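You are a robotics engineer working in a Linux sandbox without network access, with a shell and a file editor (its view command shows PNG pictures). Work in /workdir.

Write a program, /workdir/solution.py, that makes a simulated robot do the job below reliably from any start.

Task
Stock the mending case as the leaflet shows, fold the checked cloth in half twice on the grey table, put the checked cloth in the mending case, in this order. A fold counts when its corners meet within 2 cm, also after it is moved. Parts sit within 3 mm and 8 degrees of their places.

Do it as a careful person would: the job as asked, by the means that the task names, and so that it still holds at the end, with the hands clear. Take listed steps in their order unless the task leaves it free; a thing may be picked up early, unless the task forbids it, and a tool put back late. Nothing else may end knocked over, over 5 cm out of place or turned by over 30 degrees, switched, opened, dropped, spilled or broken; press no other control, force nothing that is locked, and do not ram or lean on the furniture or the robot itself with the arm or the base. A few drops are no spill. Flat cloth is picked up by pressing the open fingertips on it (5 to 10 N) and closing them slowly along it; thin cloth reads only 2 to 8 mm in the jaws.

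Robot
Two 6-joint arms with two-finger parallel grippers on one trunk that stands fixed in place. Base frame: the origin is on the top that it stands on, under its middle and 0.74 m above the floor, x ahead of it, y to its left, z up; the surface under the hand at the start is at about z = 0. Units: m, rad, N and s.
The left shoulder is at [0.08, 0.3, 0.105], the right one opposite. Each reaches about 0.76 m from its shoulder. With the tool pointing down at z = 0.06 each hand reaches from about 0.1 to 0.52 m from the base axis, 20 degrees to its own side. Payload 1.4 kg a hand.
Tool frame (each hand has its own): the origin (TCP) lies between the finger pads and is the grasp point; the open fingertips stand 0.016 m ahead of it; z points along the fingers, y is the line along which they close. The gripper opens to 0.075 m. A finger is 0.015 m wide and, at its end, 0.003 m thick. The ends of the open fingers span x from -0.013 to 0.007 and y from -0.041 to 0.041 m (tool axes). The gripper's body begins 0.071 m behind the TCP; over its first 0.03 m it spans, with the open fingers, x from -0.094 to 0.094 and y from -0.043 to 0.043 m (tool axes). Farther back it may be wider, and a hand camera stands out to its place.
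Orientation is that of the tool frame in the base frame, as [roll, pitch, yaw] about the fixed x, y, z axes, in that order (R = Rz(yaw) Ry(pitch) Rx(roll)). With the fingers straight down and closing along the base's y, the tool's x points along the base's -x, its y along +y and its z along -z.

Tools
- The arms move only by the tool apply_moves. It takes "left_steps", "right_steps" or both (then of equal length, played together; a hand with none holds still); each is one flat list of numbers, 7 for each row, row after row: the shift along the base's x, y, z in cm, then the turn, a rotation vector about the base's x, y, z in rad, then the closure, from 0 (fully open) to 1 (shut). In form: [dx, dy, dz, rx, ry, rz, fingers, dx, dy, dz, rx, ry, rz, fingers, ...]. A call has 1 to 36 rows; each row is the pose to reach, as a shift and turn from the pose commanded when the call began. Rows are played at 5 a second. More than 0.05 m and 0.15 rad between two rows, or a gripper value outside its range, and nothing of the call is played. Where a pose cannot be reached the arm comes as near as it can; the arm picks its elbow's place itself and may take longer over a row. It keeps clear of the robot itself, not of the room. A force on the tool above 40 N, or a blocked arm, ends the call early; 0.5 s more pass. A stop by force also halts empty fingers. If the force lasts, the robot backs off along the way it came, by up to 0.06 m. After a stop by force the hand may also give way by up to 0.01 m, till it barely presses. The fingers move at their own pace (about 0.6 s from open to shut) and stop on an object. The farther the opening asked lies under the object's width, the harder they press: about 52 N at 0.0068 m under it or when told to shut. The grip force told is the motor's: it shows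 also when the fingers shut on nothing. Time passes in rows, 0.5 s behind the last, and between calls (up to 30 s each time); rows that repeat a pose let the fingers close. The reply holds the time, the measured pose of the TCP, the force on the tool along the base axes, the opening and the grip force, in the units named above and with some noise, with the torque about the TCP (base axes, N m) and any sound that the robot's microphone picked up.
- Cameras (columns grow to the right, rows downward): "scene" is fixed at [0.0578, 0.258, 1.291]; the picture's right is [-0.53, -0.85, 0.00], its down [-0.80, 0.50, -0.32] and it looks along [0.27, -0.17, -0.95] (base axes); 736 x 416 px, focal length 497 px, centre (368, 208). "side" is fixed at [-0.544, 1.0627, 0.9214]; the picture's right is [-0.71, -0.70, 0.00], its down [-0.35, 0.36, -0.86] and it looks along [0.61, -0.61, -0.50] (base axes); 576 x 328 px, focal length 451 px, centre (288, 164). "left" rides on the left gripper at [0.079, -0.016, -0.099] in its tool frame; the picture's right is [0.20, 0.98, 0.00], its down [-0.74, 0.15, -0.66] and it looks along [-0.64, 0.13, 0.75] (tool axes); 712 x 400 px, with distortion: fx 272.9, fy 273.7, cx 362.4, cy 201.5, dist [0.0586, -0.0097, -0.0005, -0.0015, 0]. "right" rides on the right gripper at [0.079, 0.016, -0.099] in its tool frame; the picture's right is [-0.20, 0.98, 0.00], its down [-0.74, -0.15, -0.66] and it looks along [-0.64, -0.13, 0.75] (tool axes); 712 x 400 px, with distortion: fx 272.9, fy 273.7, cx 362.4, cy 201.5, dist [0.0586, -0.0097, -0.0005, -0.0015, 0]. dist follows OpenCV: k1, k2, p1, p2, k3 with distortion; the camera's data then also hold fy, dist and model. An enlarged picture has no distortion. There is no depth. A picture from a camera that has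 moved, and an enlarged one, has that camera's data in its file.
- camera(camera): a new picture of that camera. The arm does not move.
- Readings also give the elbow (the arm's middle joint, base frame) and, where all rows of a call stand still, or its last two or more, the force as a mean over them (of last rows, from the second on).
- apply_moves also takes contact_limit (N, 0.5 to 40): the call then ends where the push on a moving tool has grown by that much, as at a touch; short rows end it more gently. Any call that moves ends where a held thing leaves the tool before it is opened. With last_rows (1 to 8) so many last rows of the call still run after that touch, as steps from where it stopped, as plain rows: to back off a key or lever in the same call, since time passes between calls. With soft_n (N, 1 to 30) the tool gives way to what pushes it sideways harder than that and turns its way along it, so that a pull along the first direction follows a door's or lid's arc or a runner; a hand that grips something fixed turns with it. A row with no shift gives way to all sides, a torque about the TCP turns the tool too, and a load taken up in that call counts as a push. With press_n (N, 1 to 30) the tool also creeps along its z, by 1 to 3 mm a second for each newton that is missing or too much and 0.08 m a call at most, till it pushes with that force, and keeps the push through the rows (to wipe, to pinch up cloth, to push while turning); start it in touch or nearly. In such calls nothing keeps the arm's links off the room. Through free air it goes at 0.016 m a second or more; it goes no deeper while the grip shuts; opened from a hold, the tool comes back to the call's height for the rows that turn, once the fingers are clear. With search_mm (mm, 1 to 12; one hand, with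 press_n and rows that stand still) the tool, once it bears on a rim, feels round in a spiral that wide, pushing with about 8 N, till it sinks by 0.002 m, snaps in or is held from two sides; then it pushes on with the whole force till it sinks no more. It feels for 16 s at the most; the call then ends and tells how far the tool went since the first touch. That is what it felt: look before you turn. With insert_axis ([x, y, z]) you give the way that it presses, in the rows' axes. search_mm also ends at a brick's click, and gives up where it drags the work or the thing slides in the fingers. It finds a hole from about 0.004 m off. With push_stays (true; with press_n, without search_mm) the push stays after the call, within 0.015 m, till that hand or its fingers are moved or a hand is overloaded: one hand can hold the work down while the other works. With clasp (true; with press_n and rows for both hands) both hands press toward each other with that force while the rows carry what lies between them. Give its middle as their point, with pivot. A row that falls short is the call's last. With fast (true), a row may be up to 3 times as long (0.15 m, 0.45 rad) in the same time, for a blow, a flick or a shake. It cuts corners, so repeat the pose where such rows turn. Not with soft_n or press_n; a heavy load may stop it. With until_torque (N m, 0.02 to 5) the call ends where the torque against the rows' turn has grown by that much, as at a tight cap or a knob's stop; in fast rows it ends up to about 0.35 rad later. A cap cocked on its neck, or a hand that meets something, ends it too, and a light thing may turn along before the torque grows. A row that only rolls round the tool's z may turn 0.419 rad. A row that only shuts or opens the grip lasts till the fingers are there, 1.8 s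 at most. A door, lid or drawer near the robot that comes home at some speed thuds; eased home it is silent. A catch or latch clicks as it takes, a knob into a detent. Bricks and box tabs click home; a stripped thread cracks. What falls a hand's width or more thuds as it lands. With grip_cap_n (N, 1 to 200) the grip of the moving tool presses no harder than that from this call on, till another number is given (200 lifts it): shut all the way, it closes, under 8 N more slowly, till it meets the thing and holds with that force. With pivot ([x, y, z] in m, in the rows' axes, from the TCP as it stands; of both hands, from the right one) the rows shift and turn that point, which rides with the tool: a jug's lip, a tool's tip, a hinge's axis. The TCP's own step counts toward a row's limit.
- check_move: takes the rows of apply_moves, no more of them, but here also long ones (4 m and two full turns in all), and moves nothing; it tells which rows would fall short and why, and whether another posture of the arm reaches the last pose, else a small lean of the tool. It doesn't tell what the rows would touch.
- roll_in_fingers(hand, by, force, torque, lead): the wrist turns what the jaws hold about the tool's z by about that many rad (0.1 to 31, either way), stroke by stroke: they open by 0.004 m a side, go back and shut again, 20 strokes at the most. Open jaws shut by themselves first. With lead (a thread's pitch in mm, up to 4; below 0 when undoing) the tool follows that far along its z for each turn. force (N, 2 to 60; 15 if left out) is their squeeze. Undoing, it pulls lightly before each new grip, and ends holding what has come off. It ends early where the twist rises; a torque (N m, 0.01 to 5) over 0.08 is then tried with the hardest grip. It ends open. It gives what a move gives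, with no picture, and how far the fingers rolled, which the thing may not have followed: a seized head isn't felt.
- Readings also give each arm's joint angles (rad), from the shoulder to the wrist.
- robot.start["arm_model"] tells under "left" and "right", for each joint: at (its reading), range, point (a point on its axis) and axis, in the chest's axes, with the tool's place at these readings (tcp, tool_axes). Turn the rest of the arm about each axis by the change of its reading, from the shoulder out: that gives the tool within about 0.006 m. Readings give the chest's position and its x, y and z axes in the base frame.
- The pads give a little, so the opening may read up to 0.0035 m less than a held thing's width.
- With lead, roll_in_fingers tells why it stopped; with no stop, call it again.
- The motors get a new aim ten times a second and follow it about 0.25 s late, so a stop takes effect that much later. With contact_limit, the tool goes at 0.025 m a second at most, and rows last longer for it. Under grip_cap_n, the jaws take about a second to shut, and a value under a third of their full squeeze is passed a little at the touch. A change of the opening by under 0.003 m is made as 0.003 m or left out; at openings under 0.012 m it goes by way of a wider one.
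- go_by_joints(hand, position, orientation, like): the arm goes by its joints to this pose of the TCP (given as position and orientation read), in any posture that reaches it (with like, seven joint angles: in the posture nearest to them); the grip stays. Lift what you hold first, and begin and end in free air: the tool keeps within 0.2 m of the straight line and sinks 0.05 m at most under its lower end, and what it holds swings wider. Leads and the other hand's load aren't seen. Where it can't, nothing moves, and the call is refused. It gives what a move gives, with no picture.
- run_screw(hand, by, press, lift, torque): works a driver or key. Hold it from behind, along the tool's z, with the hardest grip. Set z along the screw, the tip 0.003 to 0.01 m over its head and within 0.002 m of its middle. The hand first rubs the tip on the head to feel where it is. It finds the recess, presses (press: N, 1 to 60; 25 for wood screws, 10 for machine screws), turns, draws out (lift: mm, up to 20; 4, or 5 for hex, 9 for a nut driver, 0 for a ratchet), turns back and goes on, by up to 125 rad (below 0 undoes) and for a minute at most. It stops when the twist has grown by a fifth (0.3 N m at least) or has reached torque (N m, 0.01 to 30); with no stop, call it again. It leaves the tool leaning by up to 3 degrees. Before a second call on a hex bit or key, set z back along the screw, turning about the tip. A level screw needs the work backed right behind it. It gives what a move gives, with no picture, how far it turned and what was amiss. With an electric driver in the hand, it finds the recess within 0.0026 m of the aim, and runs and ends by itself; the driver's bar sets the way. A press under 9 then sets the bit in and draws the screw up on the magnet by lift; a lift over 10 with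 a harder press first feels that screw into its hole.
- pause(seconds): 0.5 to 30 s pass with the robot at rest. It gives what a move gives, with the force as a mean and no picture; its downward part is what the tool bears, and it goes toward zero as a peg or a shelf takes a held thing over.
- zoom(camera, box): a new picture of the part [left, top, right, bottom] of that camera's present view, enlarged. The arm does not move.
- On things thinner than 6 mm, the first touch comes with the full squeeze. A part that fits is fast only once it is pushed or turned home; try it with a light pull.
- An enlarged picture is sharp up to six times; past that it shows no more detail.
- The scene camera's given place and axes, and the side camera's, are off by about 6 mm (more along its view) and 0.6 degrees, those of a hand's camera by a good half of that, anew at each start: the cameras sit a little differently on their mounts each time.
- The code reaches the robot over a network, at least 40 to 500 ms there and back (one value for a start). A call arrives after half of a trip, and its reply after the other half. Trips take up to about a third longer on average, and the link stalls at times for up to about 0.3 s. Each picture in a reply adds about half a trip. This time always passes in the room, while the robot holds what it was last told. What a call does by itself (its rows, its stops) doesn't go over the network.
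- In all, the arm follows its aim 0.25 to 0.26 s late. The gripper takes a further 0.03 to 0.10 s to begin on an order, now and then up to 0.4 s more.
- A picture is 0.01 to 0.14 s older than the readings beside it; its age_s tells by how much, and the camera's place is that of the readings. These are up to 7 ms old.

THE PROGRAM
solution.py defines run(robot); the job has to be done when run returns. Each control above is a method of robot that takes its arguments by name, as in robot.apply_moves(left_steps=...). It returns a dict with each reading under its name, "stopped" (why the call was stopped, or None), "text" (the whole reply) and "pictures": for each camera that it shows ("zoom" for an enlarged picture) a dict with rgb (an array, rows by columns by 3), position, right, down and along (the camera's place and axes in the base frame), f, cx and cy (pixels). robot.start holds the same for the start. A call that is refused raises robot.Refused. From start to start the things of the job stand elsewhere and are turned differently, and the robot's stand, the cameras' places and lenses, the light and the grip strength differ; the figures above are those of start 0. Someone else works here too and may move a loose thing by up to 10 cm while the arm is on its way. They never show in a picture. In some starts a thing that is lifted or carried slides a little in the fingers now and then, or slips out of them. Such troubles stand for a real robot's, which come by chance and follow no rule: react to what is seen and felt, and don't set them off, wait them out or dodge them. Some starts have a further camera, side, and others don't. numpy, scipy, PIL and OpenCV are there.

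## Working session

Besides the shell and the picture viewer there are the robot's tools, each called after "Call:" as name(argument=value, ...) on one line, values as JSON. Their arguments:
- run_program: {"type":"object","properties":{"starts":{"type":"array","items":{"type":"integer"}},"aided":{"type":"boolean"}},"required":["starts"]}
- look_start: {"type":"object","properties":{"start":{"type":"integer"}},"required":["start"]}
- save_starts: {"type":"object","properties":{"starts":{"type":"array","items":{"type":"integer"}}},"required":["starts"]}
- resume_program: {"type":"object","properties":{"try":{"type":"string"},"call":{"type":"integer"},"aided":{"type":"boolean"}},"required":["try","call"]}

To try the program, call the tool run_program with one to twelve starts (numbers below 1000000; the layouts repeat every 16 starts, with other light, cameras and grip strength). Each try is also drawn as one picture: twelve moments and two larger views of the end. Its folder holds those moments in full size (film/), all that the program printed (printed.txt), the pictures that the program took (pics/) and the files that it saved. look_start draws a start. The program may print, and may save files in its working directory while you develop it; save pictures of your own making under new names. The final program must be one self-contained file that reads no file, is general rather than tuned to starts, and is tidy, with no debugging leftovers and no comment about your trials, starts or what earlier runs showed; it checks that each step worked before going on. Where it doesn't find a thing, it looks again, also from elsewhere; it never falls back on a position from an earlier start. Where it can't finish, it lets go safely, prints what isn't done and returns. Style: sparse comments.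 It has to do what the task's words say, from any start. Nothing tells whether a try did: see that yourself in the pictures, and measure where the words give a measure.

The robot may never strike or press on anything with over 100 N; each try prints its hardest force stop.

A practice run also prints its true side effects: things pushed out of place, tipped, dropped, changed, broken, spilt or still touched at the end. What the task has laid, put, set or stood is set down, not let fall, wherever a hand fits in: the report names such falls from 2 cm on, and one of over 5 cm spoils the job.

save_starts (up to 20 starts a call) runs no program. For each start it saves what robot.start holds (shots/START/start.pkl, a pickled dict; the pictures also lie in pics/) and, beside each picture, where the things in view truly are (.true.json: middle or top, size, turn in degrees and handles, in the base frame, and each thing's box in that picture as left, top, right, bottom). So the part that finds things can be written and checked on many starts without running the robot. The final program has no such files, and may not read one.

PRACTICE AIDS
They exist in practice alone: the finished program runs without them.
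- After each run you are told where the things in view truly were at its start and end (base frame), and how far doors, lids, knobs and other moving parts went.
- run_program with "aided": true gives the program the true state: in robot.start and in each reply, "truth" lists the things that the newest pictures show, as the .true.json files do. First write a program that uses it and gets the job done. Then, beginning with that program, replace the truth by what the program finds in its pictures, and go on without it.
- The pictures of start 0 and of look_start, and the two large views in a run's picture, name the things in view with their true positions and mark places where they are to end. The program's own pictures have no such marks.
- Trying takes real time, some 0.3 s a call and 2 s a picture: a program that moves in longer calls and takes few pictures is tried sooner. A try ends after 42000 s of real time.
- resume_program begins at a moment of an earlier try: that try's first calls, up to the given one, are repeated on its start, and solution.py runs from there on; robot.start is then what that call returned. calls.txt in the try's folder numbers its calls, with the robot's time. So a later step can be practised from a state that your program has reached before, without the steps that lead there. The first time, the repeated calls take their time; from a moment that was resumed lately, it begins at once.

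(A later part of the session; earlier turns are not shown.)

```bash
cd /workdir && cat src/5_robot.py
```

```text
# --------------------------------------------------------------- the robot

PLAY = np.array([.003, .0015, .0015, .005, .005, .005])
STIFFNESS = np.array([80, 80, 80, 10, 10, 10])
QUIVER = np.array([.004, .012, -.011, .011, .005, 0])
BULK = np.array([[-.005, 0, -.012, .045], [-.04, 0, -.065, .065], [-.044, 0, -.13, .04],
                 [.03, 0, -.11, .025], [.088, 0, -.11, .035]])


def picture_frame(picture):
    axes = np.array([picture['right'], picture['down'], picture['along']]).T
    return pose(picture['position'], Rotation.from_matrix(axes).as_matrix())


def screened(points, eye, centres, radii):
    """Which points lie behind any of the balls."""
    along = unit(points - eye) @ (centres - eye).T
    aside = norm(centres - eye) ** 2 - along ** 2
    return ((aside < radii ** 2) & (along > 0) & (along < norm(points - eye)[:, None])).any(1)


class Camera:
    def __init__(self, rig, name):
        self.rig, self.name = rig, name
        picture = rig.call('camera', camera=name)['pictures'][name]
        self.frame, self.size = picture_frame(picture), np.array(picture['rgb'].shape[1::-1])
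        self.focal, self.centre = picture['f'], np.array([picture['cx'], picture['cy']])
        self.cast = tint(grey_of(picture['rgb'])) - TABLE_TINT

    def pixels(self, local):
        return self.centre + self.focal * local[..., :2] / np.maximum(local[..., 2:], .005)

    def take(self, frame, screens, points=None):
        """A view of the points, or of all that the camera sees, and the frame given with it."""
        middle = half = self.size / 2
        if points is not None:
            pixels = np.clip(self.pixels(apply(inverse(frame), points)), 0, self.size)
            half = half * max((np.ptp(pixels, axis=0) / self.size).max(), 1 / 6)
            middle = np.clip((pixels.min(0) + pixels.max(0)) / 2, half, self.size - half)
        box = np.r_[middle - half, middle + half].round().astype(int).tolist()
        picture = self.rig.call('zoom', camera=self.name, box=box)['pictures']['zoom']
        view = View(picture['rgb'], picture['f'], (picture['cx'], picture['cy']), frame, self.cast, screens)
        return view, picture_frame(picture)


class Arm:
    """One arm. Poses are true ones; only aim, the commanded pose, is in the motors' terms."""

    def __init__(self, rig, side):
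        self.rig, self.room, self.side, self.root = rig, rig.room, side, ROOTS[side]
        self.camera = Camera(rig, side)
        self.take_reading()
        self.aim = self.read_pose
        self.mount = self.given_mount = inverse(self.aim) @ self.camera.frame
        self.offsets = np.zeros(6)
        self.opening = OPEN
        self.held, self.halted = None, False
        self.mirror = np.array([1, 1 if side == 'right' else -1, 1, 1])

    def read(self, key):
        return np.array(self.rig.reading[f'{self.side}_{key}'], float)

    def take_reading(self):
        self.read_pose = pose(self.read('position'), Rotation.from_euler('xyz', self.read('orientation')).as_matrix())

    def read_joints(self):
        return backward(ROOTS[self.side], self.read_pose)

    def true_joints(self, read_pose):
        joints = backward(ROOTS[self.side], read_pose) + self.offsets
        return joints + sag(joints)

    @property
    def joints(self):
        return self.true_joints(self.read_pose)

    @property
    def tool(self):
        return forward(self.root, self.joints)

    @property
    def goal(self):
        return forward(self.root, self.true_joints(self.aim))

    @property
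    def gap(self):
        return float(self.read('finger_gap'))

    @property
    def other(self):
        return self.rig.left if self is self.rig.right else self.rig.right

    def outward(self, point):
        return unit(flat(point - place(self.root)))

    def reaches(self, tools, margin=.015):
        return in_range(backward(self.root, tools) - self.offsets, margin)

    def aim_for(self, tools):
        joints = backward(self.root, np.array(tools))
        return forward(ROOTS[self.side], joints - sag(joints - sag(joints)) - self.offsets)

    def look(self, points=None):
        fingers = [[[x, side * (self.gap / 2 + y), z] for x, z in FINGER for y in (0, finger_thickness(z))]
                   for side in (1, -1)]
        body = grid([-.098, 0], [-.06, .06], [-.064, -.09])
        screens = [apply(inverse(self.mount), corners) for corners in (*fingers, body)]
        view, given = self.camera.take(self.tool @ self.mount, screens, points)
        self.read_pose = given @ inverse(self.given_mount)
        view.frame = self.tool @ self.mount
        keep(view, self.camera)  #D
        return view

    def bulk(self, joints):
        """Centres and radii of a few large balls that hold the whole arm."""
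        sets = (*LINK_BALLS, BULK)
        centres = [apply(frame, balls[:, :3]) for frame, balls in zip(links(self.root, joints), sets)]
        return np.concatenate(centres, -2), np.vstack(sets)[:, 3]

    def apart(self, joints, other_joints):
        (mine, radii), (theirs, _) = self.bulk(joints), self.other.bulk(other_joints)
        return (norm(mine[..., None, :] - theirs[..., None, :, :]) - radii - radii[:, None]).min((-1, -2))

    def clearance(self, tools, gap=None, held=None, without=None, alone=False):
        """The least room round the arm at each tool pose; -1 where it is out of reach."""
        joints = backward(self.root, np.array(tools))
        reached = in_range(joints - self.offsets)
        room = np.full(len(joints), -1.)
        if not reached.any():
            return room
        frames = links(self.root, joints[reached])
        hand = np.vstack([finger_balls(max(self.gap, self.opening) if gap is None else gap),
                          HAND_BALLS * self.mirror])
        if held is not None:
            hand = np.vstack([hand, held.balls()])
        sets = (*LINK_BALLS, hand)
        points = np.concatenate([apply(frame, balls[:, :3]) for frame, balls in zip(frames, sets)], 1)
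        around = np.minimum(self.room.distance(points, without), points[..., 2] + .004) - np.vstack(sets)[:, 3]
        near = [around.min(1), self_clearance(self.side, joints[reached], hand),
                self_clearance(self.side, joints[reached] - self.offsets, hand) - .002]
        if not alone:
            near.append(self.apart(joints[reached], self.other.joints))
        room[reached] = np.min(near, 0)
        return room

    def sweep(self, stops):
        """Closely spaced tool poses on a way through the stops along which the joints turn evenly."""
        way = [stops[:1]]
        for start, end in zip(stops, stops[1:]):
            first, last = backward(self.root, np.array([start, end]))
            count = int((abs(last - first) * [.4, .4, .4, .3, .2, .13]).sum() / .012) + 2
            tools = forward(self.root, np.linspace(first, last, count))
            tools[:, 2, 3] = np.maximum(tools[:, 2, 3], np.linspace(start[2, 3], end[2, 3], count))
            way.append(tools[1:])
        return np.concatenate(way)

    def raised(self, tool, height):
        """A reachable pose above the tool, leaning out or drawn in where it has to be."""
        outward = self.outward(place(tool))
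        choices = np.array([nudged(tool, np.r_[height * Z - pull * outward, lean * np.cross(outward, Z)])
                            for pull in (0, .02, .05, .1) for lean in (0, .15, .3, .5, .8)])
        return next(iter(choices[self.reaches(choices, .03)]), tool)

    def ways(self, start, end):
        yield [start, end]
        for height in (.05, .07, .09, .11, .13, .16, .2):
            yield [start, *(self.raised(tool, max(height - tool[2, 3], 0)) for tool in (start, end)), end]
        ends = backward(self.root, np.array([start, end]))
        for spread in np.linspace(.1, .7, 120):
            first, last = forward(self.root, ends + self.rig.random.normal(0, spread, (2, 6)) * [1, 1, 1, 1, .3, 1])
            yield [start, self.raised(first, .04), self.raised(last, .04), end]

    def travel(self, end, margin=.014):
        """Go to a pose through free air."""
        start = self.tool
        at_ends = self.clearance([start, end], held=self.held)
        at_ends = np.maximum(at_ends * (at_ends > -1), [-.06, -.01]) - .002
        for stops in self.ways(start, end):
            if (self.clearance(stops[1:], held=self.held) < min(0, *at_ends)).any():
                continue
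            way = self.sweep(stops)
            gone = np.r_[0, np.cumsum(norm(np.diff(place(way), axis=0)))]
            needed = np.minimum(margin, np.minimum(at_ends[0] + .15 * gone, at_ends[1] + .15 * (gone[-1] - gone)))
            if (self.clearance(way, held=self.held) >= needed)[gone > .004].all() and self.rig.allows({self: paced(way)}):
                return self.follow(paced(way))
        raise Trouble(f'the {self.side} arm has no free way')

    def steps(self, aims, openings):
        turns = rotvec(aims @ inverse(self.aim))
        for last, turn in zip(turns, turns[1:]):
            if norm(turn - last) > PI:
                turn -= 2 * PI * unit(turn)
        rows = np.c_[100 * (place(aims) - place(self.aim)), turns, np.clip(1 - openings / OPEN, 0, 1)]
        return {f'{self.side}_steps': rows.ravel().tolist()}

    def follow(self, tools, openings=None, **options):
        return self.rig.play({self: (tools, openings)}, **options)

    def glide(self, end, step=.015, **options):
        return self.follow(line(self.goal, end, step) + [end], **options)

    def withdraw(self, distance=.055):
        """Draw the hand back along its fingers, or lift it where that is out of reach."""
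        end = backed(self.goal, distance)
        free = self.reaches(end, 0) and self.rig.allows({self: [end]})
        self.glide(end if free else self.raised(self.goal, distance), .01)

    def quiver(self, tools, strengths):
        """Follow the poses with a small shake of all joints, which cancels their friction."""
        shake = np.outer(strengths * (-1) ** np.arange(len(tools)), QUIVER)
        self.follow([*forward(self.root, backward(self.root, np.array(tools)) + shake), tools[-1], tools[-1]])

    def settle(self, end, step=.015):
        way = line(self.goal, end, step)
        self.quiver(way + [end] * 8, np.r_[np.zeros(len(way)), np.linspace(1.9, .5, 8)])

    def pressing(self, tool, force):
        """The pose to command so that the soft joints press the fingertips down with this force."""
        joints = backward(self.root, tool)
        levers = (tip(forward(self.root, joints + 1e-4 * np.eye(6))) - tip(tool))[:, 2] / 1e-4
        return forward(self.root, joints - force * levers / STIFFNESS)

    def leaning(self, tools):
        """The poses, smoothly leant outward about the fingertips where they are out of reach."""
        leans, rows = np.arange(0, 1.2, .03), np.arange(len(tools))
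        axes = np.cross(self.outward(tip(np.array(tools))), Z)
        needed = np.array([leans[self.reaches(swung(tool, np.outer(leans, axis)), .04).argmax()]
                           for tool, axis in zip(tools, axes)])
        needed = (needed - .05 * abs(rows[:, None] - rows)).max(1)
        return [swung(tool, lean * axis) for tool, lean, axis in zip(tools, needed, axes)]

    def set_opening(self, opening, rows=2, **options):
        start = min(self.gap, OPEN) if self.opening < self.gap - .002 else self.opening
        openings = np.r_[np.linspace(start, opening, rows + 1)[1:], opening, opening]
        return self.follow([self.goal] * len(openings), openings, **options)

    def retake_aim(self):
        """Command the present pose anew: pressing and stops leave the commanded one uncertain."""
        self.aim, self.halted = self.read_pose, False
        with suppress(Trouble):
            self.rig.call('go_by_joints', hand=self.side, position=self.read('position').tolist(),
                          orientation=self.read('orientation').tolist(), like=self.read('joint angles').tolist())

    def viewpoints(self, target, distances, count=400, margin=.02):
        """Free tool poses from which the camera has the target in front of the fingers."""
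        draw = self.rig.random.uniform
        yaw = heading(self.outward(target)) + draw(-1.9, 1.9, count) * draw(.2, 1, count)
        tilts = rot(draw(-.4, .4, (count, 3)) * [1, 1, 0])
        matrices = tilts @ hand_down(yaw, draw(-.35, .35, count))
        sight = place(self.mount) + np.outer(draw(*distances, count), self.mount[:3, :3] @ unit(Z - .33 * Y))
        tools = pose(target - (matrices @ sight[..., None])[..., 0], matrices)
        return tools[self.clearance(tools, held=self.held) > margin]

    def sees(self, tools, points):
        """Which points the camera has in view, beside the fingers, at each tool pose."""
        shares = self.camera.pixels(apply(inverse(tools @ self.mount), points)) / self.camera.size
        across, down = abs(shares[..., 0] - .5), shares[..., 1]
        return (across < .45) & (down > .06) & (down < .38 + across)

    def effort(self, tools):
        return abs(backward(self.root, tools) - self.joints) @ [1, 1, .7, .5, .5, .3]

    def gets_to(self, tool):
        try:
            self.travel(tool)
        except Trouble:
            if self.halted:
                if self.held:
                    raise
                self.retake_aim()
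            return False
        return True

    def go_to_any(self, tools):
        if not any(map(self.gets_to, tools[:8])):
            raise Trouble(f'the {self.side} arm cannot get there')

    def stand_aside(self, points):
        """Leave the scene camera's sight of the points, and the room above them."""
        joints = np.array([[swing, *posture, 0, 0] for swing in span(1.8, .15) for posture in
                           ((-.5, .15, -.6), (-.9, .35, -.45), (-.3, -.3, -.7), (.1, .1, -.9))])
        tools = np.concatenate([[self.tool], forward(self.root, joints)])
        tools = tools[self.clearance(tools, held=self.held) > .03]
        eyes = place(self.rig.scene.frame), points.mean(0) + 9 * Z
        hidden = [sum(screened(points, eye, centres, radii + spare).mean() for eye, spare in zip(eyes, (.015, .08)))
                  for centres, radii in map(self.bulk, backward(self.root, tools))]
        tools = tools[np.argsort(np.array(hidden) + .002 * self.effort(tools))]
        if len(tools) and self.effort(tools[0]) > .01:
            self.go_to_any(tools)

    def calibrate(self, sightings):
        """Fit joint offsets, camera mount and root to pairs of joint readings and camera frames."""
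        readings, cameras = map(np.array, zip(*sightings))
        doubt = np.r_[[.04] * 6, [.004] * 3, [.006] * 3, .02, .02, .005, .012, .012, 1e-4]

        def model(unknown):
            return unknown[:6], nudged(self.given_mount, unknown[6:12]), nudged(ROOTS[self.side], unknown[12:])

        def misses(shares):
            offsets, mount, root = model(shares * doubt)
            miss = backward(root, cameras @ inverse(mount)) - readings - offsets - sag(readings + offsets)
            miss = np.nan_to_num(miss / PLAY, nan=50)
            return np.r_[(miss / (1 + (norm(miss)[:, None] / 6) ** 2) ** .4).ravel(), shares]
        fit = least_squares(misses, np.zeros(18))
        self.offsets, self.mount, self.root = model(fit.x * doubt)
        dev('calibrated', self.side, fit.x * doubt * 1000, 'rms', np.sqrt((fit.fun[:-18].reshape(-1, 6) ** 2).mean(0)) * PLAY * 1000, level=1 if len(sightings) > 8 else 2)  #D


def strides(way, step, turn):
    """How many such steps or turns lie between each pose and the next."""
    return np.maximum(norm(np.diff(place(way), axis=0)) / step, norm(rotvec(way[1:] @ inverse(way[:-1]))) / turn)


def paced(way):
    """Rows along closely spaced poses, slow at both ends."""
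    gone = np.r_[0, np.cumsum(strides(way, .035, .12) + 1e-9)]
    count = int(gone[-1]) + 4
    speeds = np.minimum(np.minimum(np.arange(count) + 1, count - np.arange(count)), 4)
    marks = np.interp(np.cumsum(speeds) / speeds.sum() * gone[-1], gone, np.arange(len(way)))
    places = np.array([np.interp(marks, np.arange(len(way)), axis) for axis in place(way).T]).T
    turns = Slerp(np.arange(len(way)), Rotation.from_matrix(way[:, :3, :3]))(marks)
    return [*pose(places, turns.as_matrix()), way[-1]]


class Rig:
    """The robot with its arms and cameras."""

    def __init__(self, robot):
        self.robot, self.reading, self.room = robot, robot.start, Room()
        self.random = np.random.default_rng(0)
        self.scene = Camera(self, 'scene')
        self.left, self.right = self.arms = Arm(self, 'left'), Arm(self, 'right')

    def call(self, control, **arguments):
        try:
            reply = getattr(self.robot, control)(**arguments)
        except self.robot.Refused as refusal:
            dev('REFUSED', control, str(refusal))  #D
            raise Trouble(f'the robot refused {control}: {refusal}') from None
        if 'right_position' in reply:
            self.reading = reply
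            for arm in self.arms:
                arm.take_reading()
        note_call(self, control, arguments, reply)  #D
        return reply

    def allows(self, ways):
        """Whether the robot's own check passes the hands' lists of poses."""
        steps = {}
        for arm, tools in ways.items():
            tools = np.array(tools)[np.unique(np.linspace(0, len(tools) - 1, 30).astype(int))]
            steps.update(arm.steps(arm.aim_for(tools), np.full(len(tools), arm.opening)))
        text = self.call('check_move', **steps)['text']
        dev('check', text[:200], level=2 if 'fall short' in text else 3)  #D
        return 'fall short' not in text

    def play(self, plans, **options):
        """Play poses and openings, given for each arm that moves."""
        ways = {arm: np.array([arm.goal, *tools]) for arm, (tools, _) in plans.items()}
        splits = 1 + np.max([strides(way, .045, .14) for way in ways.values()], 0).astype(int)
        rows, count = {}, splits.sum()
        for arm, (_, openings) in plans.items():
            tools = [tool for ends in zip(ways[arm], ways[arm][1:], splits) for tool in line(*ends[:2], 1, PI, ends[2])]
            if np.isnan(backward(arm.root, np.array(tools))).any():
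                raise Trouble(f'the {arm.side} arm is too short')
            dev_room(arm, tools)  #D
            rows[arm] = arm.aim_for(tools), np.repeat(np.broadcast_to(arm.opening if openings is None else openings, len(splits)), splits)
        for some in np.array_split(np.arange(count), -(-count // 24)):
            steps = {}
            for arm, (aims, openings) in rows.items():
                steps.update(arm.steps(aims[some], openings[some]))
            reply = self.call('apply_moves', **steps, **options)
            short, fault = 'out of reach' in reply['text'], None
            for arm, (aims, openings) in rows.items():
                arm.aim, arm.opening = aims[some[-1]], openings[some[-1]]
                if reply['stopped'] or short and norm(place(arm.aim) - place(arm.read_pose)) > .015:
                    arm.aim, arm.halted = arm.read_pose, True
                    fault = reply['stopped'] or f'the {arm.side} arm fell short'
            if fault:
                raise Stopped(fault)

    def carry(self, ways, step=.012, opening=None):
        """Move the hands in step through their lists of poses."""
        rows = {arm: [arm.goal] for arm in ways}
        for stops in zip(*ways.values()):
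            count = max(len(line(rows[arm][-1], stop, step, .07)) for arm, stop in zip(ways, stops))
            for arm, stop in zip(ways, stops):
                rows[arm] += line(rows[arm][-1], stop, 1, PI, count)
        self.play({arm: (arm.leaning(tools[1:] + tools[-1:]), opening) for arm, tools in rows.items()})

    def look(self, points=None):
        """A view from the scene camera with the arms masked out."""
        screens = [ring(centre, radius, 10)[0] for arm in self.arms for centres, radii in [arm.bulk(arm.joints)]
                   for centre, radius in zip(apply(inverse(self.scene.frame), centres), radii)]
        view, _ = self.scene.take(self.scene.frame, screens, points)
        keep(view, self.scene)  #D
        return view


def varied(arm, tools, seen):
    """The tool poses, first those whose posture differs most from the postures seen."""
    joints = backward(arm.root, tools)
    novelty = np.min([norm((joints - old) * [1.5, 1.5, 1, 1, 1.5, .45]) for old in seen], 0)
    return tools[np.argsort(.12 * arm.effort(tools) - novelty)]


def calibrate_on_case(arm, centre):
    """Calibrate an arm on views of the case, taken from all over the area round centre."""
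    case, draw = arm.room.case, arm.rig.random.uniform
    board = apply(case, grid([0, .06], [-.1, 0, .1], [BOARD]))
    sightings, postures = [], []
    arm.set_opening(.015)
    for _ in range(22):
        places = centre + draw([-.15, -.18, .125 if len(sightings) < 3 else .105], [.15, .18, .19], (2500, 3))
        yaws = heading(board.mean(0) + .1 * arm.outward(centre) - places) + draw(-2, 2, 2500)
        tools = pose(places, rot(draw(-.4, .4, (2500, 3)) * [1, 1, 0]) @ hand_down(yaws, draw(-.3, .7, 2500)))
        tools = tools[arm.sees(tools, board).all(1)]
        tools = tools[arm.clearance(tools) > .035]
        arm.go_to_any(varied(arm, tools, postures) if postures else tools[np.argsort(arm.effort(tools))])
        postures.append(arm.joints)
        view = arm.look(apply(case, rectangle(-.05, .3, .14, 0)) if len(sightings) > 2 else None)
        camera = fit_case(view, spot_case(view, case) if len(sightings) < 5 else case, .008)
        if camera is not None:
            sightings.append((arm.read_joints(), case @ camera))
            arm.calibrate(sightings)
        if len(sightings) == 11:
            break
    if len(sightings) < 5:
        raise Trouble(f'the {arm.side} hand does not see the case well enough')


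def learn_room(rig):
    """Find table, leaflet and case, and calibrate the scene camera and both arms on the case."""
    room = rig.room

    def find_furniture(view):
        (room.table, _), (leaflet, merit) = find_table(view), find_leaflet(view)
        room.leaflet = leaflet if merit > .35 else None
        dev('table', place(room.table), 'leaflet', place(leaflet), merit)  #D

    find_furniture(rig.look())
    for sideways in (-.25, 0, -.45, .25):
        area = grid(np.linspace(.18, .55, 8), sideways + span(.24, .04), [0])
        for arm in rig.arms:
            arm.stand_aside(area)
        overview = rig.look()
        room.case = find_case(overview)
        if room.case is not None:
            break
    else:
        raise Trouble('the mending case was not found')
    from_scene = fit_case(rig.look(apply(room.case, rectangle(-.05, .32, .14, 0))), room.case, .006)
    if from_scene is not None:
        seen = rig.scene.frame @ inverse(from_scene)
        room.case = pose(place(room.case), rot(heading(seen[:3, 0]) * Z))
        overview.frame = rig.scene.frame = room.case @ from_scene
    find_furniture(overview)
    calibrate_on_case(rig.left, apply(room.case, [.06, .34, 0]))
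    rig.left.stand_aside(grid(np.linspace(.1, .55, 8), np.linspace(-.4, .35, 12), [0]))
    calibrate_on_case(rig.right, apply(room.case, [.07, -.05, 0]))
    # So far all frames share the scene camera's error.
    error = np.mean([place(arm.root) - place(ROOTS[arm.side]) for arm in rig.arms], 0)
    for frame in (room.case, room.table, room.leaflet, rig.scene.frame, rig.left.root, rig.right.root):
        if frame is not None:
            frame[:2, 3] -= error[:2]
```

```bash
cd /workdir
cat f11.py; python3 f11.py '15[1-4]' s
```

```text
from t78 import *
D=rows(sys.argv[1]); f=lambda *k:','.join('%d'%round(D[n][i]) for n in k)
for i in np.argsort(D['dp0']): print(D['run'][i].replace('_start','/'),'dp',f('dp0','dp3'),'in',f('in0','in3'),'tip',f('tip','pull'),'g',D['lgap'][i],D['gap'][i],'sz',f('sz0','sz3'),'L',f('land'),'>',f('x0','y0','z0'),f('x3','y3','z3'),'M',f('M'))
if len(sys.argv)>2:
  for r in D['run']:
    t=open(f'runs/{r}/log.txt').read(); t=t[t.index('STATE fold2'):]
    print(r[9:]+':'+'>'.join(re.findall(r'cloth .*max (\d+)',t)[-1:]),end=' ')
152/2 dp 28,15 in 26,32 tip -16,6 g 2.0 2.8 sz 7,11 L 36 > 12,10,6 18,-2,9 M 21
152/61 dp 28,16 in 22,22 tip -13,6 g 2.1 1.8 sz -3,-1 L 24 > 18,4,15 20,6,12 M 26
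152/45 dp 29,16 in 28,30 tip -10,9 g 2.6 1.4 sz -1,16 L 26 > 36,20,8 -1,6,6 M 43
151/2 dp 29,16 in 31,32 tip -13,4 g 2.8 2.5 sz 8,19 L 21 > 5,2,12 -2,0,12 M 15
152/93 dp 30,17 in 25,31 tip -14,11 g 2.7 3.4 sz 2,11 L 20 > -3,4,8 5,-2,14 M 17
152/29 dp 30,16 in 25,28 tip -15,7 g 2.6 1.8 sz -3,9 L 38 > 6,10,12 11,-2,8 M 16
152/0 dp 30,19 in 25,22 tip -9,5 g 7.7 2.6 sz 3,-1 L 34 > 6,-2,10 -4,5,12 M 14
152/109 dp 30,19 in 28,22 tip -11,4 g 3.0 2.5 sz -2,11 L 18 > 10,8,12 2,3,15 M 19
152/13 dp 31,20 in 27,28 tip -13,7 g 2.8 2.2 sz 7,18 L 26 > 4,2,12 2,2,10 M 12
153/2 dp 31,15 in 36,37 tip -9,6 g 2.5 2.2 sz -5,0 L 54 > 62,42,4 24,14,18 M 76
154/2 dp 31,18 in 33,32 tip -13,9 g 3.6 2.5 sz 11,7 L 20 > 0,16,8 0,6,12 M 18
152/77 dp 32,18 in 24,24 tip -15,8 g 3.5 2.9 sz 7,14 L 28 > 2,2,9 9,0,9 M 14
151/125 dp 32,18 in 27,32 tip -12,5 g 3.0 2.6 sz 9,18 L 18 > 3,-2,10 -3,-3,10 M 13
153/125 dp 32,18 in 32,30 tip -15,8 g 4.4 2.6 sz 15,13 L 30 > -3,-4,9 -6,2,6 M 11
154/125 dp 32,18 in 31,30 tip -13,7 g 2.2 1.9 sz 9,5 L 21 > 0,1,13 -6,-2,9 M 14
153/13 dp 33,22 in 29,30 tip -11,5 g 2.8 2.8 sz 8,19 L 18 > 1,2,10 -5,2,8 M 11
153/93 dp 33,20 in 30,32 tip -13,7 g 2.7 2.7 sz 10,15 L 18 > -2,4,8 -2,0,10 M 11
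154/29 dp 33,18 in 31,33 tip -11,7 g 2.9 2.1 sz 10,16 L 22 > -3,-1,10 -2,-4,6 M 13
151/29 dp 33,18 in 28,29 tip -16,6 g 2.3 3.2 sz -3,8 L 32 > -4,4,14 6,-2,14 M 18
154/9 dp 33,18 in 30,31 tip -10,7 g 2.9 2.4 sz 13,15 L 18 > -2,-3,8 -4,-7,7 M 11
153/29 dp 33,20 in 32,34 tip -14,6 g 2.9 2.7 sz 11,11 L 18 > -2,2,12 0,-2,10 M 13
151/93 dp 34,21 in 26,27 tip -12,4 g 2.9 2.7 sz 10,17 L 18 > 4,-2,10 0,-2,9 M 12
153/109 dp 34,21 in 28,32 tip -14,11 g 3.0 3.2 sz 0,10 L 27 > -12,6,12 -4,0,13 M 23
153/0 dp 34,21 in 26,23 tip -11,4 g 2.9 2.6 sz 8,16 L 36 > 2,-6,7 -3,-2,5 M 11
154/0 dp 34,21 in 28,22 tip -12,7 g 2.9 2.6 sz 11,13 L 22 > 10,-2,12 4,-6,10 M 18
154/61 dp 34,23 in 29,28 tip -11,6 g 3.6 2.4 sz 10,24 L 34 > 0,1,10 -16,9,7 M 21
154/45 dp 34,21 in 30,28 tip -11,6 g 2.6 2.9 sz 11,22 L 28 > -4,8,8 -8,0,8 M 13
153/45 dp 34,23 in 28,30 tip -11,8 g 2.4 2.9 sz 10,9 L 30 > 2,9,8 -6,4,12 M 13
153/6 dp 34,20 in 27,28 tip -12,5 g 2.5 2.7 sz 11,20 L 24 > 8,0,10 1,-4,10 M 14
153/9 dp 34,23 in 30,33 tip -11,8 g 3.2 2.7 sz 11,18 L 22 > 4,4,12 -8,1,10 M 13
151/61 dp 34,22 in 25,26 tip -11,8 g 3.0 2.4 sz -2,17 L 18 > 3,6,14 3,4,10 M 15
154/93 dp 34,23 in 30,33 tip -6,10 g 2.7 1.7 sz -2,-2 L 33 > 16,-1,12 2,-1,16 M 21
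151/9 dp 35,22 in 27,29 tip -12,7 g 2.4 2.9 sz 7,10 L 22 > -2,0,12 -12,0,8 M 17
154/109 dp 35,24 in 32,27 tip -9,6 g 2.7 2.7 sz 13,15 L 18 > -2,8,10 -4,0,12 M 13
154/13 dp 35,24 in 31,29 tip -7,9 g 2.6 2.2 sz 9,9 L 21 > 14,8,12 -10,4,8 M 24
154/6 dp 35,21 in 31,25 tip -8,2 g 2.0 2.5 sz -4,6 L 18 > 7,3,12 3,-1,15 M 16
153/77 dp 35,21 in 24,28 tip -13,8 g 1.9 2.9 sz 3,13 L 30 > 0,6,10 8,4,14 M 18
153/61 dp 35,21 in 29,29 tip -11,6 g 3.0 1.5 sz 9,18 L 32 > 8,-7,11 -26,3,2 M 35
154/77 dp 36,22 in 27,29 tip -8,10 g 4.2 2.6 sz 11,23 L 31 > -7,0,7 -10,-5,7 M 16
151/13 dp 36,24 in 27,28 tip -15,8 g 3.0 3.4 sz 3,19 L 56 > 16,-4,16 12,0,11 M 26
151/0 dp 37,24 in 26,26 tip -15,5 g 3.1 2.9 sz 13,22 L 28 > 4,-3,10 -16,0,6 M 19
151/77 dp 38,26 in 23,26 tip -14,3 g 2.6 3.2 sz -1,3 L 28 > -8,20,15 2,10,16 M 27
151/6 dp 38,24 in 26,28 tip -15,6 g 4.0 3.0 sz 7,22 L 30 > 8,-4,12 4,-4,10 M 16
151/45 dp 39,20 in 28,19 tip -14,1 g 3.2 2.6 sz 2,4 L 30 > 5,0,18 3,0,3 M 21
151/109 dp 41,30 in 27,29 tip -15,4 g 2.7 7.7 sz -1,4 L 18 > 1,12,14 -4,6,18 M 21
0: 109: 125: 13: 2: 29: 45: 6: 61: 77: 9: 93: 0: 109: 13: 2: 29: 45: 61: 77: 93: 0:14 109:20 125:11 13:13 2:73 29:14 45:11 6:16 61:32 77:17 9:17 93:15 0:22 109:14 125:16 13:29 2:14 29:12 45:11 6:17 61:20 77:13 9:12 93:19 
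```

```bash
cd /workdir && cat x/c22.py; cat src/dev_hooks.py | head -120; sed -n 383,392p src/7_cloth.py; sed -n 392,408p src/7_cloth.py
```

```text
def run(robot):
  try:
    n,rig=ready(robot); T.update(now=1,room=1,mid=1); T.update(VAR.get(n,{})); dev('VAR',VAR.get(n)); virtual_parts(rig); f=Folder(rig)
    f.persist(f.fold_twice); f.persist(lambda: f.square_corners(rig.left, -X - Y)); save_state(f, rig, 'square'); f.persist(f.stow); dev('G TRAY'); T.update(crimps=(.007,)); f.persist(lambda: f.square_corners(rig.right, Y - X))
  except Exception as e: dev('CRASH',repr(e),[(x.name,x.lineno) for x in traceback.extract_tb(e.__traceback__)])


import pickle, time, sys, traceback
np.set_printoptions(precision=4, suppress=True, linewidth=250)
D = dict(n=0, clock=0, truth=[], log=None, views=None, nv=0, all={})
def dev(*a, level=1):
    if D['log'] is None: D['log'] = open('log.txt', 'w')
    def f(x):
        if isinstance(x, (np.ndarray, float, np.floating)): return np.round(np.asarray(x, float), 1 if np.nanmax(np.abs(x), initial=0) > 3.2 else 4)
        return x
    if level <= 2: print(f"{D['n']} {D['clock']:.0f}s", ' ' * (level - 1) * 3, *map(f, a), file=D['log'], flush=True)
def keep(view, camera):
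    if D['views'] is None: D['views'] = open('views.pkl', 'wb')
    rig = camera.rig; arm = getattr(rig, camera.name) if camera.name != 'scene' else None
    who = [f.name for f in traceback.extract_stack()[-7:-2] if f.name not in ('look', 'take')]
    view.number = D['nv']; D['nv'] += 1
    pickle.dump(dict(n=D['n'], camera=camera.name, focal=view.focal, centre=view.centre, frame=view.frame, cast=view.cast, screens=view.screens, truth=D['truth'], who=who,
                     case=rig.room.case, table=rig.room.table, leaflet=rig.room.leaflet, tool=arm and arm.tool, mount=arm and arm.mount, gap=arm and arm.gap, read=arm and arm.read_joints(),
                     held=arm and arm.held and (arm.held.name, arm.held.foot, arm.held.axis), parts=[(p.name, p.foot, p.axis, p.known) for p in rig.room.parts]), D['views']); D['views'].flush()
    dev('view', view.number, camera.name, who[-1], level=2)
def note_call(rig, control, arguments, reply):
    D['n'] += 1; D['clock'] = reply.get('clock', D['clock'])
    if control in ('zoom', 'camera'): D['truth'] = reply.get('truth', []); rig.room.case is not None and true_corners(rig)
    if control == 'apply_moves':
        extra = [l for l in reply['text'].split('\n') if not l.startswith(('left_', 'right_', 'clock', 'chest', 'truth')) and 'joints allow' not in l]
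        opts = {k: v for k, v in arguments.items() if 'steps' not in k}
        for h in ('left', 'right'):
            if h + '_steps' in arguments:
                dev('move', h[0], len(arguments[h + '_steps']) // 7, opts or '', place(getattr(rig, h).tool) * 1000, 'F', reply[h + '_contact_force'], 'gap', reply[h + '_finger_gap'], reply[h + '_finger_force'], *extra, level=1 if extra and not opts else 2)
def save_state(obj, rig, tag):
    robot, rig.robot = rig.robot, None
    def plain(o, memo={}):
        return o
    class P(pickle.Pickler):
        def persistent_id(self, o):
            return o.__name__ if isinstance(o, type) and globals().get(o.__name__) is o and o.__module__ == Rig.__module__ else None
    with open(f'state_{tag}.pkl', 'wb') as f: P(f).dump(obj)
    rig.robot = robot; dev('STATE', tag)
def load_state(data):
    import io
    class U(pickle.Unpickler):
        def persistent_load(self, name): return globals()[name]
    return U(io.BytesIO(data)).load()
def resume(robot):
    robot.start = {**robot.start, **robot.pause(seconds=.5)} if 'left_position' not in robot.start else robot.start
    st = min(map(load_state, globals().get('STATES') or [STATE]), key=lambda s: sum(norm(np.array(getattr(s, 'rig', s).reading[k]) - robot.start[k]) for k in ('left_position', 'right_position')) + .01 * abs(getattr(s, 'rig', s).reading['clock'] - robot.start['clock'])); rig = getattr(st, 'rig', st); rig.robot = robot; rig.call('pause', seconds=.5)
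    for a in rig.arms:
        a.opening = a.gap if a.read('finger_force') < 3 else 0
        if norm(place(a.aim) - place(a.read_pose)) > .012: a.retake_aim()
    return st, rig
def dev_cloth(tag):
    for c in D['truth']:
        if c['name'] == 'checked cloth':
            C = np.array(c['own_corners']) * 1000; d = np.sort(norm(C[:, None] - C)[np.triu_indices(4, 1)]); d = d[d < 120]
            show = lambda v: ','.join(str(int(round(x))) for x in v)
            if len(d) == 2:
                text = ' '.join(f'{i}{j}:{show(C[j, :2] - C[i, :2])} z{show(C[[i, j], 2])}' for i in range(4) for j in range(i + 1, 4) if norm(C[i] - C[j]) < 120)
            elif len(d) == 6: text = f'@{show(C[:, :2].mean(0))} ' + ' '.join(f'{i}:{show(C[i] - C[0])}' for i in (3, 2, 1))
            else: text = ' '.join(map(show, C))
            dev('cloth', tag, '|', text, '| max', int(d.max(initial=0)), c['top_z'], c['lies_open'])
def true_corners(rig):
    for c in D['truth']:
        if c['name'] == 'mending case' and 'top' in c: D['tcase'] = np.array([c['top'][0] - .18, c['top'][1], 0])
    for c in D['truth']:
        if c['name'] == 'checked cloth' and 'tcase' in D: return apply(rig.room.case, np.array(c['own_corners']) - D['tcase'])
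def dev_corner(arm, corner):
    C = true_corners(arm.rig)
    if corner is None: dev('corner', arm.side, None)
    elif C is not None:
        e = (C - corner) * 1000; dev('corner', arm.side[0], traceback.extract_stack()[-3].name, *[f'{i}:{x[0]:.0f},{x[1]:.0f},{x[2]:.0f}' for i, x in enumerate(e) if norm(x) < 45])
def dev_held(arms):
    C = true_corners(arms[0].rig)
    if C is not None: dev('held', *[f'{a.side[0]}{i}:{x[0]:.0f},{x[1]:.0f},{x[2]:.0f}' for a in arms for i, x in enumerate(apply(inverse(a.tool), C) * 1000) if norm(x) < 70], 'gaps', *[a.gap * 1000 for a in arms])
def dev_now(rig, tag):
    if T.get('now'): rig.call('camera', camera='scene'); C = true_corners(rig); dev('now', tag, *[f'{x[0]:.0f},{x[1]:.0f},{x[2]:.0f}' for x in C * 1000], '|', *[f'{x[0]:.0f},{x[1]:.0f},{x[2]:.0f}' for a in rig.arms for x in [tip(a.tool) * 1000]])
def dev_room(arm, tools):
    if not T.get('room'): return
    j = backward(arm.root, np.array(tools)); hand = np.vstack([finger_balls(arm.gap), HAND_BALLS * arm.mirror]); sets = (*LINK_BALLS, hand)
    pts = np.concatenate([apply(f, b[:, :3]) for f, b in zip(links(arm.root, j), sets)], 1)
    d = arm.room.distance(pts) - np.vstack(sets)[:, 3]; own = self_clearance(arm.side, j, hand).min(); m = np.minimum(j - LOWER, UPPER - j).min()
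    if d.min() < .012 or own < .012 or m < .02: dev('TIGHT', arm.side[0], [f.name for f in traceback.extract_stack()[-6:-2]], round(d.min() * 1000), pts.reshape(-1, 3)[d.argmin()].round(2), 'own', round(own * 1000), 'range', round(m, 2))
def virtual_parts(rig):
    rig.room.parts = [Part(n, apply(rig.room.case, [*SEATS[n][:2], SEATS[n][3]])) for n in ORDER]
def dev_look(arms):
    if T.get('look'): [arm.look() for arm in arms]
def dev_drop(st):
    arm = st.arm; name = arm.held.name
    if name not in T.get('drop', {}): return
    share = T['drop'].pop(name); x, y, top, bottom = SEATS[name]
    def follow(tools, *a, **k):
        del arm.follow; arm.follow(tools[:max(1, int(share * len(tools)))])
    arm.follow = follow
    try: arm.go_to_any(shifted(st.standing_poses(st.seat(name))[0], (top - bottom + .016) * Z))
    except Trouble: arm.__dict__.pop('follow', 0)
    if T.get('tilt'):
        for lean in (.7, .5, .3):
            t = shifted(arm.goal @ pose(0 * Z, rot(-lean * Y)), .005 * Z)
            if arm.clearance([t], held=arm.held)[0] > .003: arm.glide(t); break
    arm.follow([arm.goal] * 4, [arm.held.shape.width + .02] * 4); arm.opening = 0
    dev('DROP', arm.held.moved(arm.tool)); arm.opening = arm.gap; raise Trouble('dropped')
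Arm.halted = False
def dev_step(fold):
    fold.rig.look(fold.corners[fold.rig.right] + grid([-.06, .19], [-.05, .2], [0])); [arm.look() for arm in fold.arms]
def dev_top(rig, outline, corner, score, margins):
    C = true_corners(rig); f = lambda v: ','.join('%d' % round(x * 1000) for x in v)
    if C is None: return dev('G s%.2f' % score, 'm', f(margins))
    R = (C - C[1:3].mean(0)) @ outline[:3, :3]
    dev('G', f'0:{f(R[0])} 3:{f(R[3])}', 'M%.0f' % (norm(C[:, None] - C).max() * 1000), 's%.2f' % score, 'e' + f(((corner - C[0]) @ outline[:3, :3])[:2]), 'm' + f(margins))
TOW_PATH = [(.11, -.015, 0), (0, 0, 0), (-.055, .018, 0), (-.102, -.008, 0), (-.106, -.055, 0), (-.086, -.095, 0)]


def astride(corner, lean, inward, height, gap):
    """The pose over a corner with the inner fingertip at this place and the outer one a little lower."""
    turn = rot(-.003 / max(gap + .003, .024) * Y)
    return corner @ at_tip([inward, 0, height] - gap / 2 * turn @ X, turn @ hand_down(-PI / 2, lean))


class Folder:
class Folder:
    """Folds the cloth and lays it in the case."""

    def __init__(self, rig):
        self.rig, self.room, self.failures = rig, rig.room, 0
        self.sheet = self.stripes = self.peak = None
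        self.tray = self.room.case @ pose(TRAY_MIDDLE, rot(PI / 2 * Z))
        self.beside = max(self.tray[1, 3] + .15, .55 * self.tray[1, 3] + .08) * Y

    def survey(self):
        """See all of the cloth, with a hand camera too where the scene camera's sight is blocked."""
        rig = self.rig
        area = self.sheet.points(.04) if self.sheet else self.room.free_spots(.05)
        direction, views = self.sheet.frame[:3, 0] if self.sheet else X, []
        for attempt in range(5):
            if attempt < 2:
                for arm in rig.arms:
```

```bash
cd /workdir && cp src/7_cloth.py old/7_cloth_v9.py && cat > e.py <<'E'
from ed import *
f='7_cloth.py'
between(f,'    def see_top_layer(self, toward):','    def pinch_peak(self, arm, depth):','''    def see_top_layer(self):
        """The top layer's free corner and the diagonal from there; None where its checks are unclear."""
        self.survey()
        view, outline = self.see_corner(-X - Y)
        score, corner, axes = fit_checks(view, shifted(outline, .007 * Z), self.stripes, .045)
        dev_top(self.rig, outline, corner - .007 * Z, score, apply(inverse(outline), corner)[:2])  #D
        return (corner - .007 * Z, unit(axes.sum(0))) if score > .72 else None

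    def crimp(self, arm, start, inward):
        """Press both fingertips on the cloth, and push the outer one in and out again to bend the cloth downward."""
        yaw = heading(np.cross(inward, Z))
        yaw += PI * (np.cos(yaw - heading(arm.outward(start))) < 0)

        def tool(gap, height):
            return arm.leaning([at_tip(start + (.041 - gap / 2) * inward + height * Z, hand_down(yaw))])[0]

        ramp = [(.041, .02, 0), (.041, .012, 0), (.041, .006, 0), (.041, .004, .4), (.041, .004, .8), (.041, .004, 1)]
        rows = ramp + [(gap, .004, 1) for gap in (.041, .035, .029, .023, .017, .017)]
        rows += rows[-2::-1]
        arm.set_opening(.041)
        arm.travel(tool(.041, .045))
        arm.settle(tool(.041, .028))
        with suppress(Stopped):
            arm.follow([arm.pressing(tool(gap, height), share * PINCH_FORCE) for gap, height, share in rows],
                       [gap for gap, *_ in rows])
        arm.glide(tool(.041, .045), openings=.041)

    def flatten_corners(self):
        """Bend the curl that the pinches left out of the free corners."""
        for depth in T['crimps']:
            seen = self.see_top_layer()
            if seen:
                corner, inward = seen
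                self.crimp(self.rig.left, corner + depth * inward, inward)
        self.see_top_layer()  #D
        self.survey()

''')
sub(f,"(.028, .032), (.03, .0295)","(.028, .032), (.03, .0285)")
sub(f,"SHORT, SKEW, ALONG = .017,","SHORT, SKEW, ALONG = .016,")
E
python3 e.py; grep -n "def pinch_peak" src/7_cloth.py; cat ed.py
cat > x/c19.py <<'E'

def run(robot):
  try:
    n,rig=ready(robot); T.update(now=1,room=1); T.update(VAR.get(n,{})); dev('VAR',VAR.get(n)); virtual_parts(rig); f=Folder(rig)
    [setattr(SecondFold,k,v) for k,v in T.items() if k.isupper()]; [setattr(FirstFold,k[2:],v) for k,v in T.items() if k[:2]=='f_']
    f.persist(f.fold_twice)
    if T.get('crimp'): f.persist(f.flatten_corners)
    if T.get('stow'): f.persist(f.stow)
  except Exception as e: dev('CRASH',repr(e),[(x.name,x.lineno) for x in traceback.extract_tb(e.__traceback__)])
E
cat > x/var.py <<'E'
_S=[0,2,6,9,13,29,45,61,77,93,109,125,141,157,173,189]
VAR={n:dict(crimp=1, stow=1) for i,n in enumerate(_S)}
E
python3 bx.py x/var.py x/c19.py && timeout 500 python3 -u mock.py 0 2>&1 | grep -v TIGHT | tail -12
```

```text
586:    def pinch_peak(self, arm, depth):
def sub(f,a,b,n=1):
    p='/workdir/src/'+f; s=open(p).read(); assert s.count(a)>=1,(f,a[:60]); assert n==0 or s.count(a)==n,(f,a[:60],s.count(a)); open(p,'w').write(s.replace(a,b))
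def between(f,a,b,new):
    """replace from a up to (not including) b; b=None: to the end"""
    p='/workdir/src/'+f; s=open(p).read(); assert s.count(a)==1,(f,a,s.count(a)); i=s.index(a); j=len(s) if b is None else s.index(b,i+1); open(p,'w').write(s[:i]+new+s[j:])
2590 lines
== 0
16 27s  slide [0.3    0.1698 0.    ] -0.2 left right [0.33 0.34 0.29 0.29] [0.33 0.1  0.25 0.06] expect sheet [307. 174.] 0.02 [340. 340.] 0.93
68 152s  slide [0.285  0.1348 0.    ] -1.5708 left right [0.32 0.3  0.4  0.13] [0.32 0.06 0.16 0.13] expect sheet [288. 135.] -1.50 [166. 333.] 1.00
142 327s  slide [0.4243 0.1348 0.    ] -1.5708 left [0.32 0.22 0.5  0.17] expect sheet [448. 138.] -1.51 [166. 166.] 1.00
```

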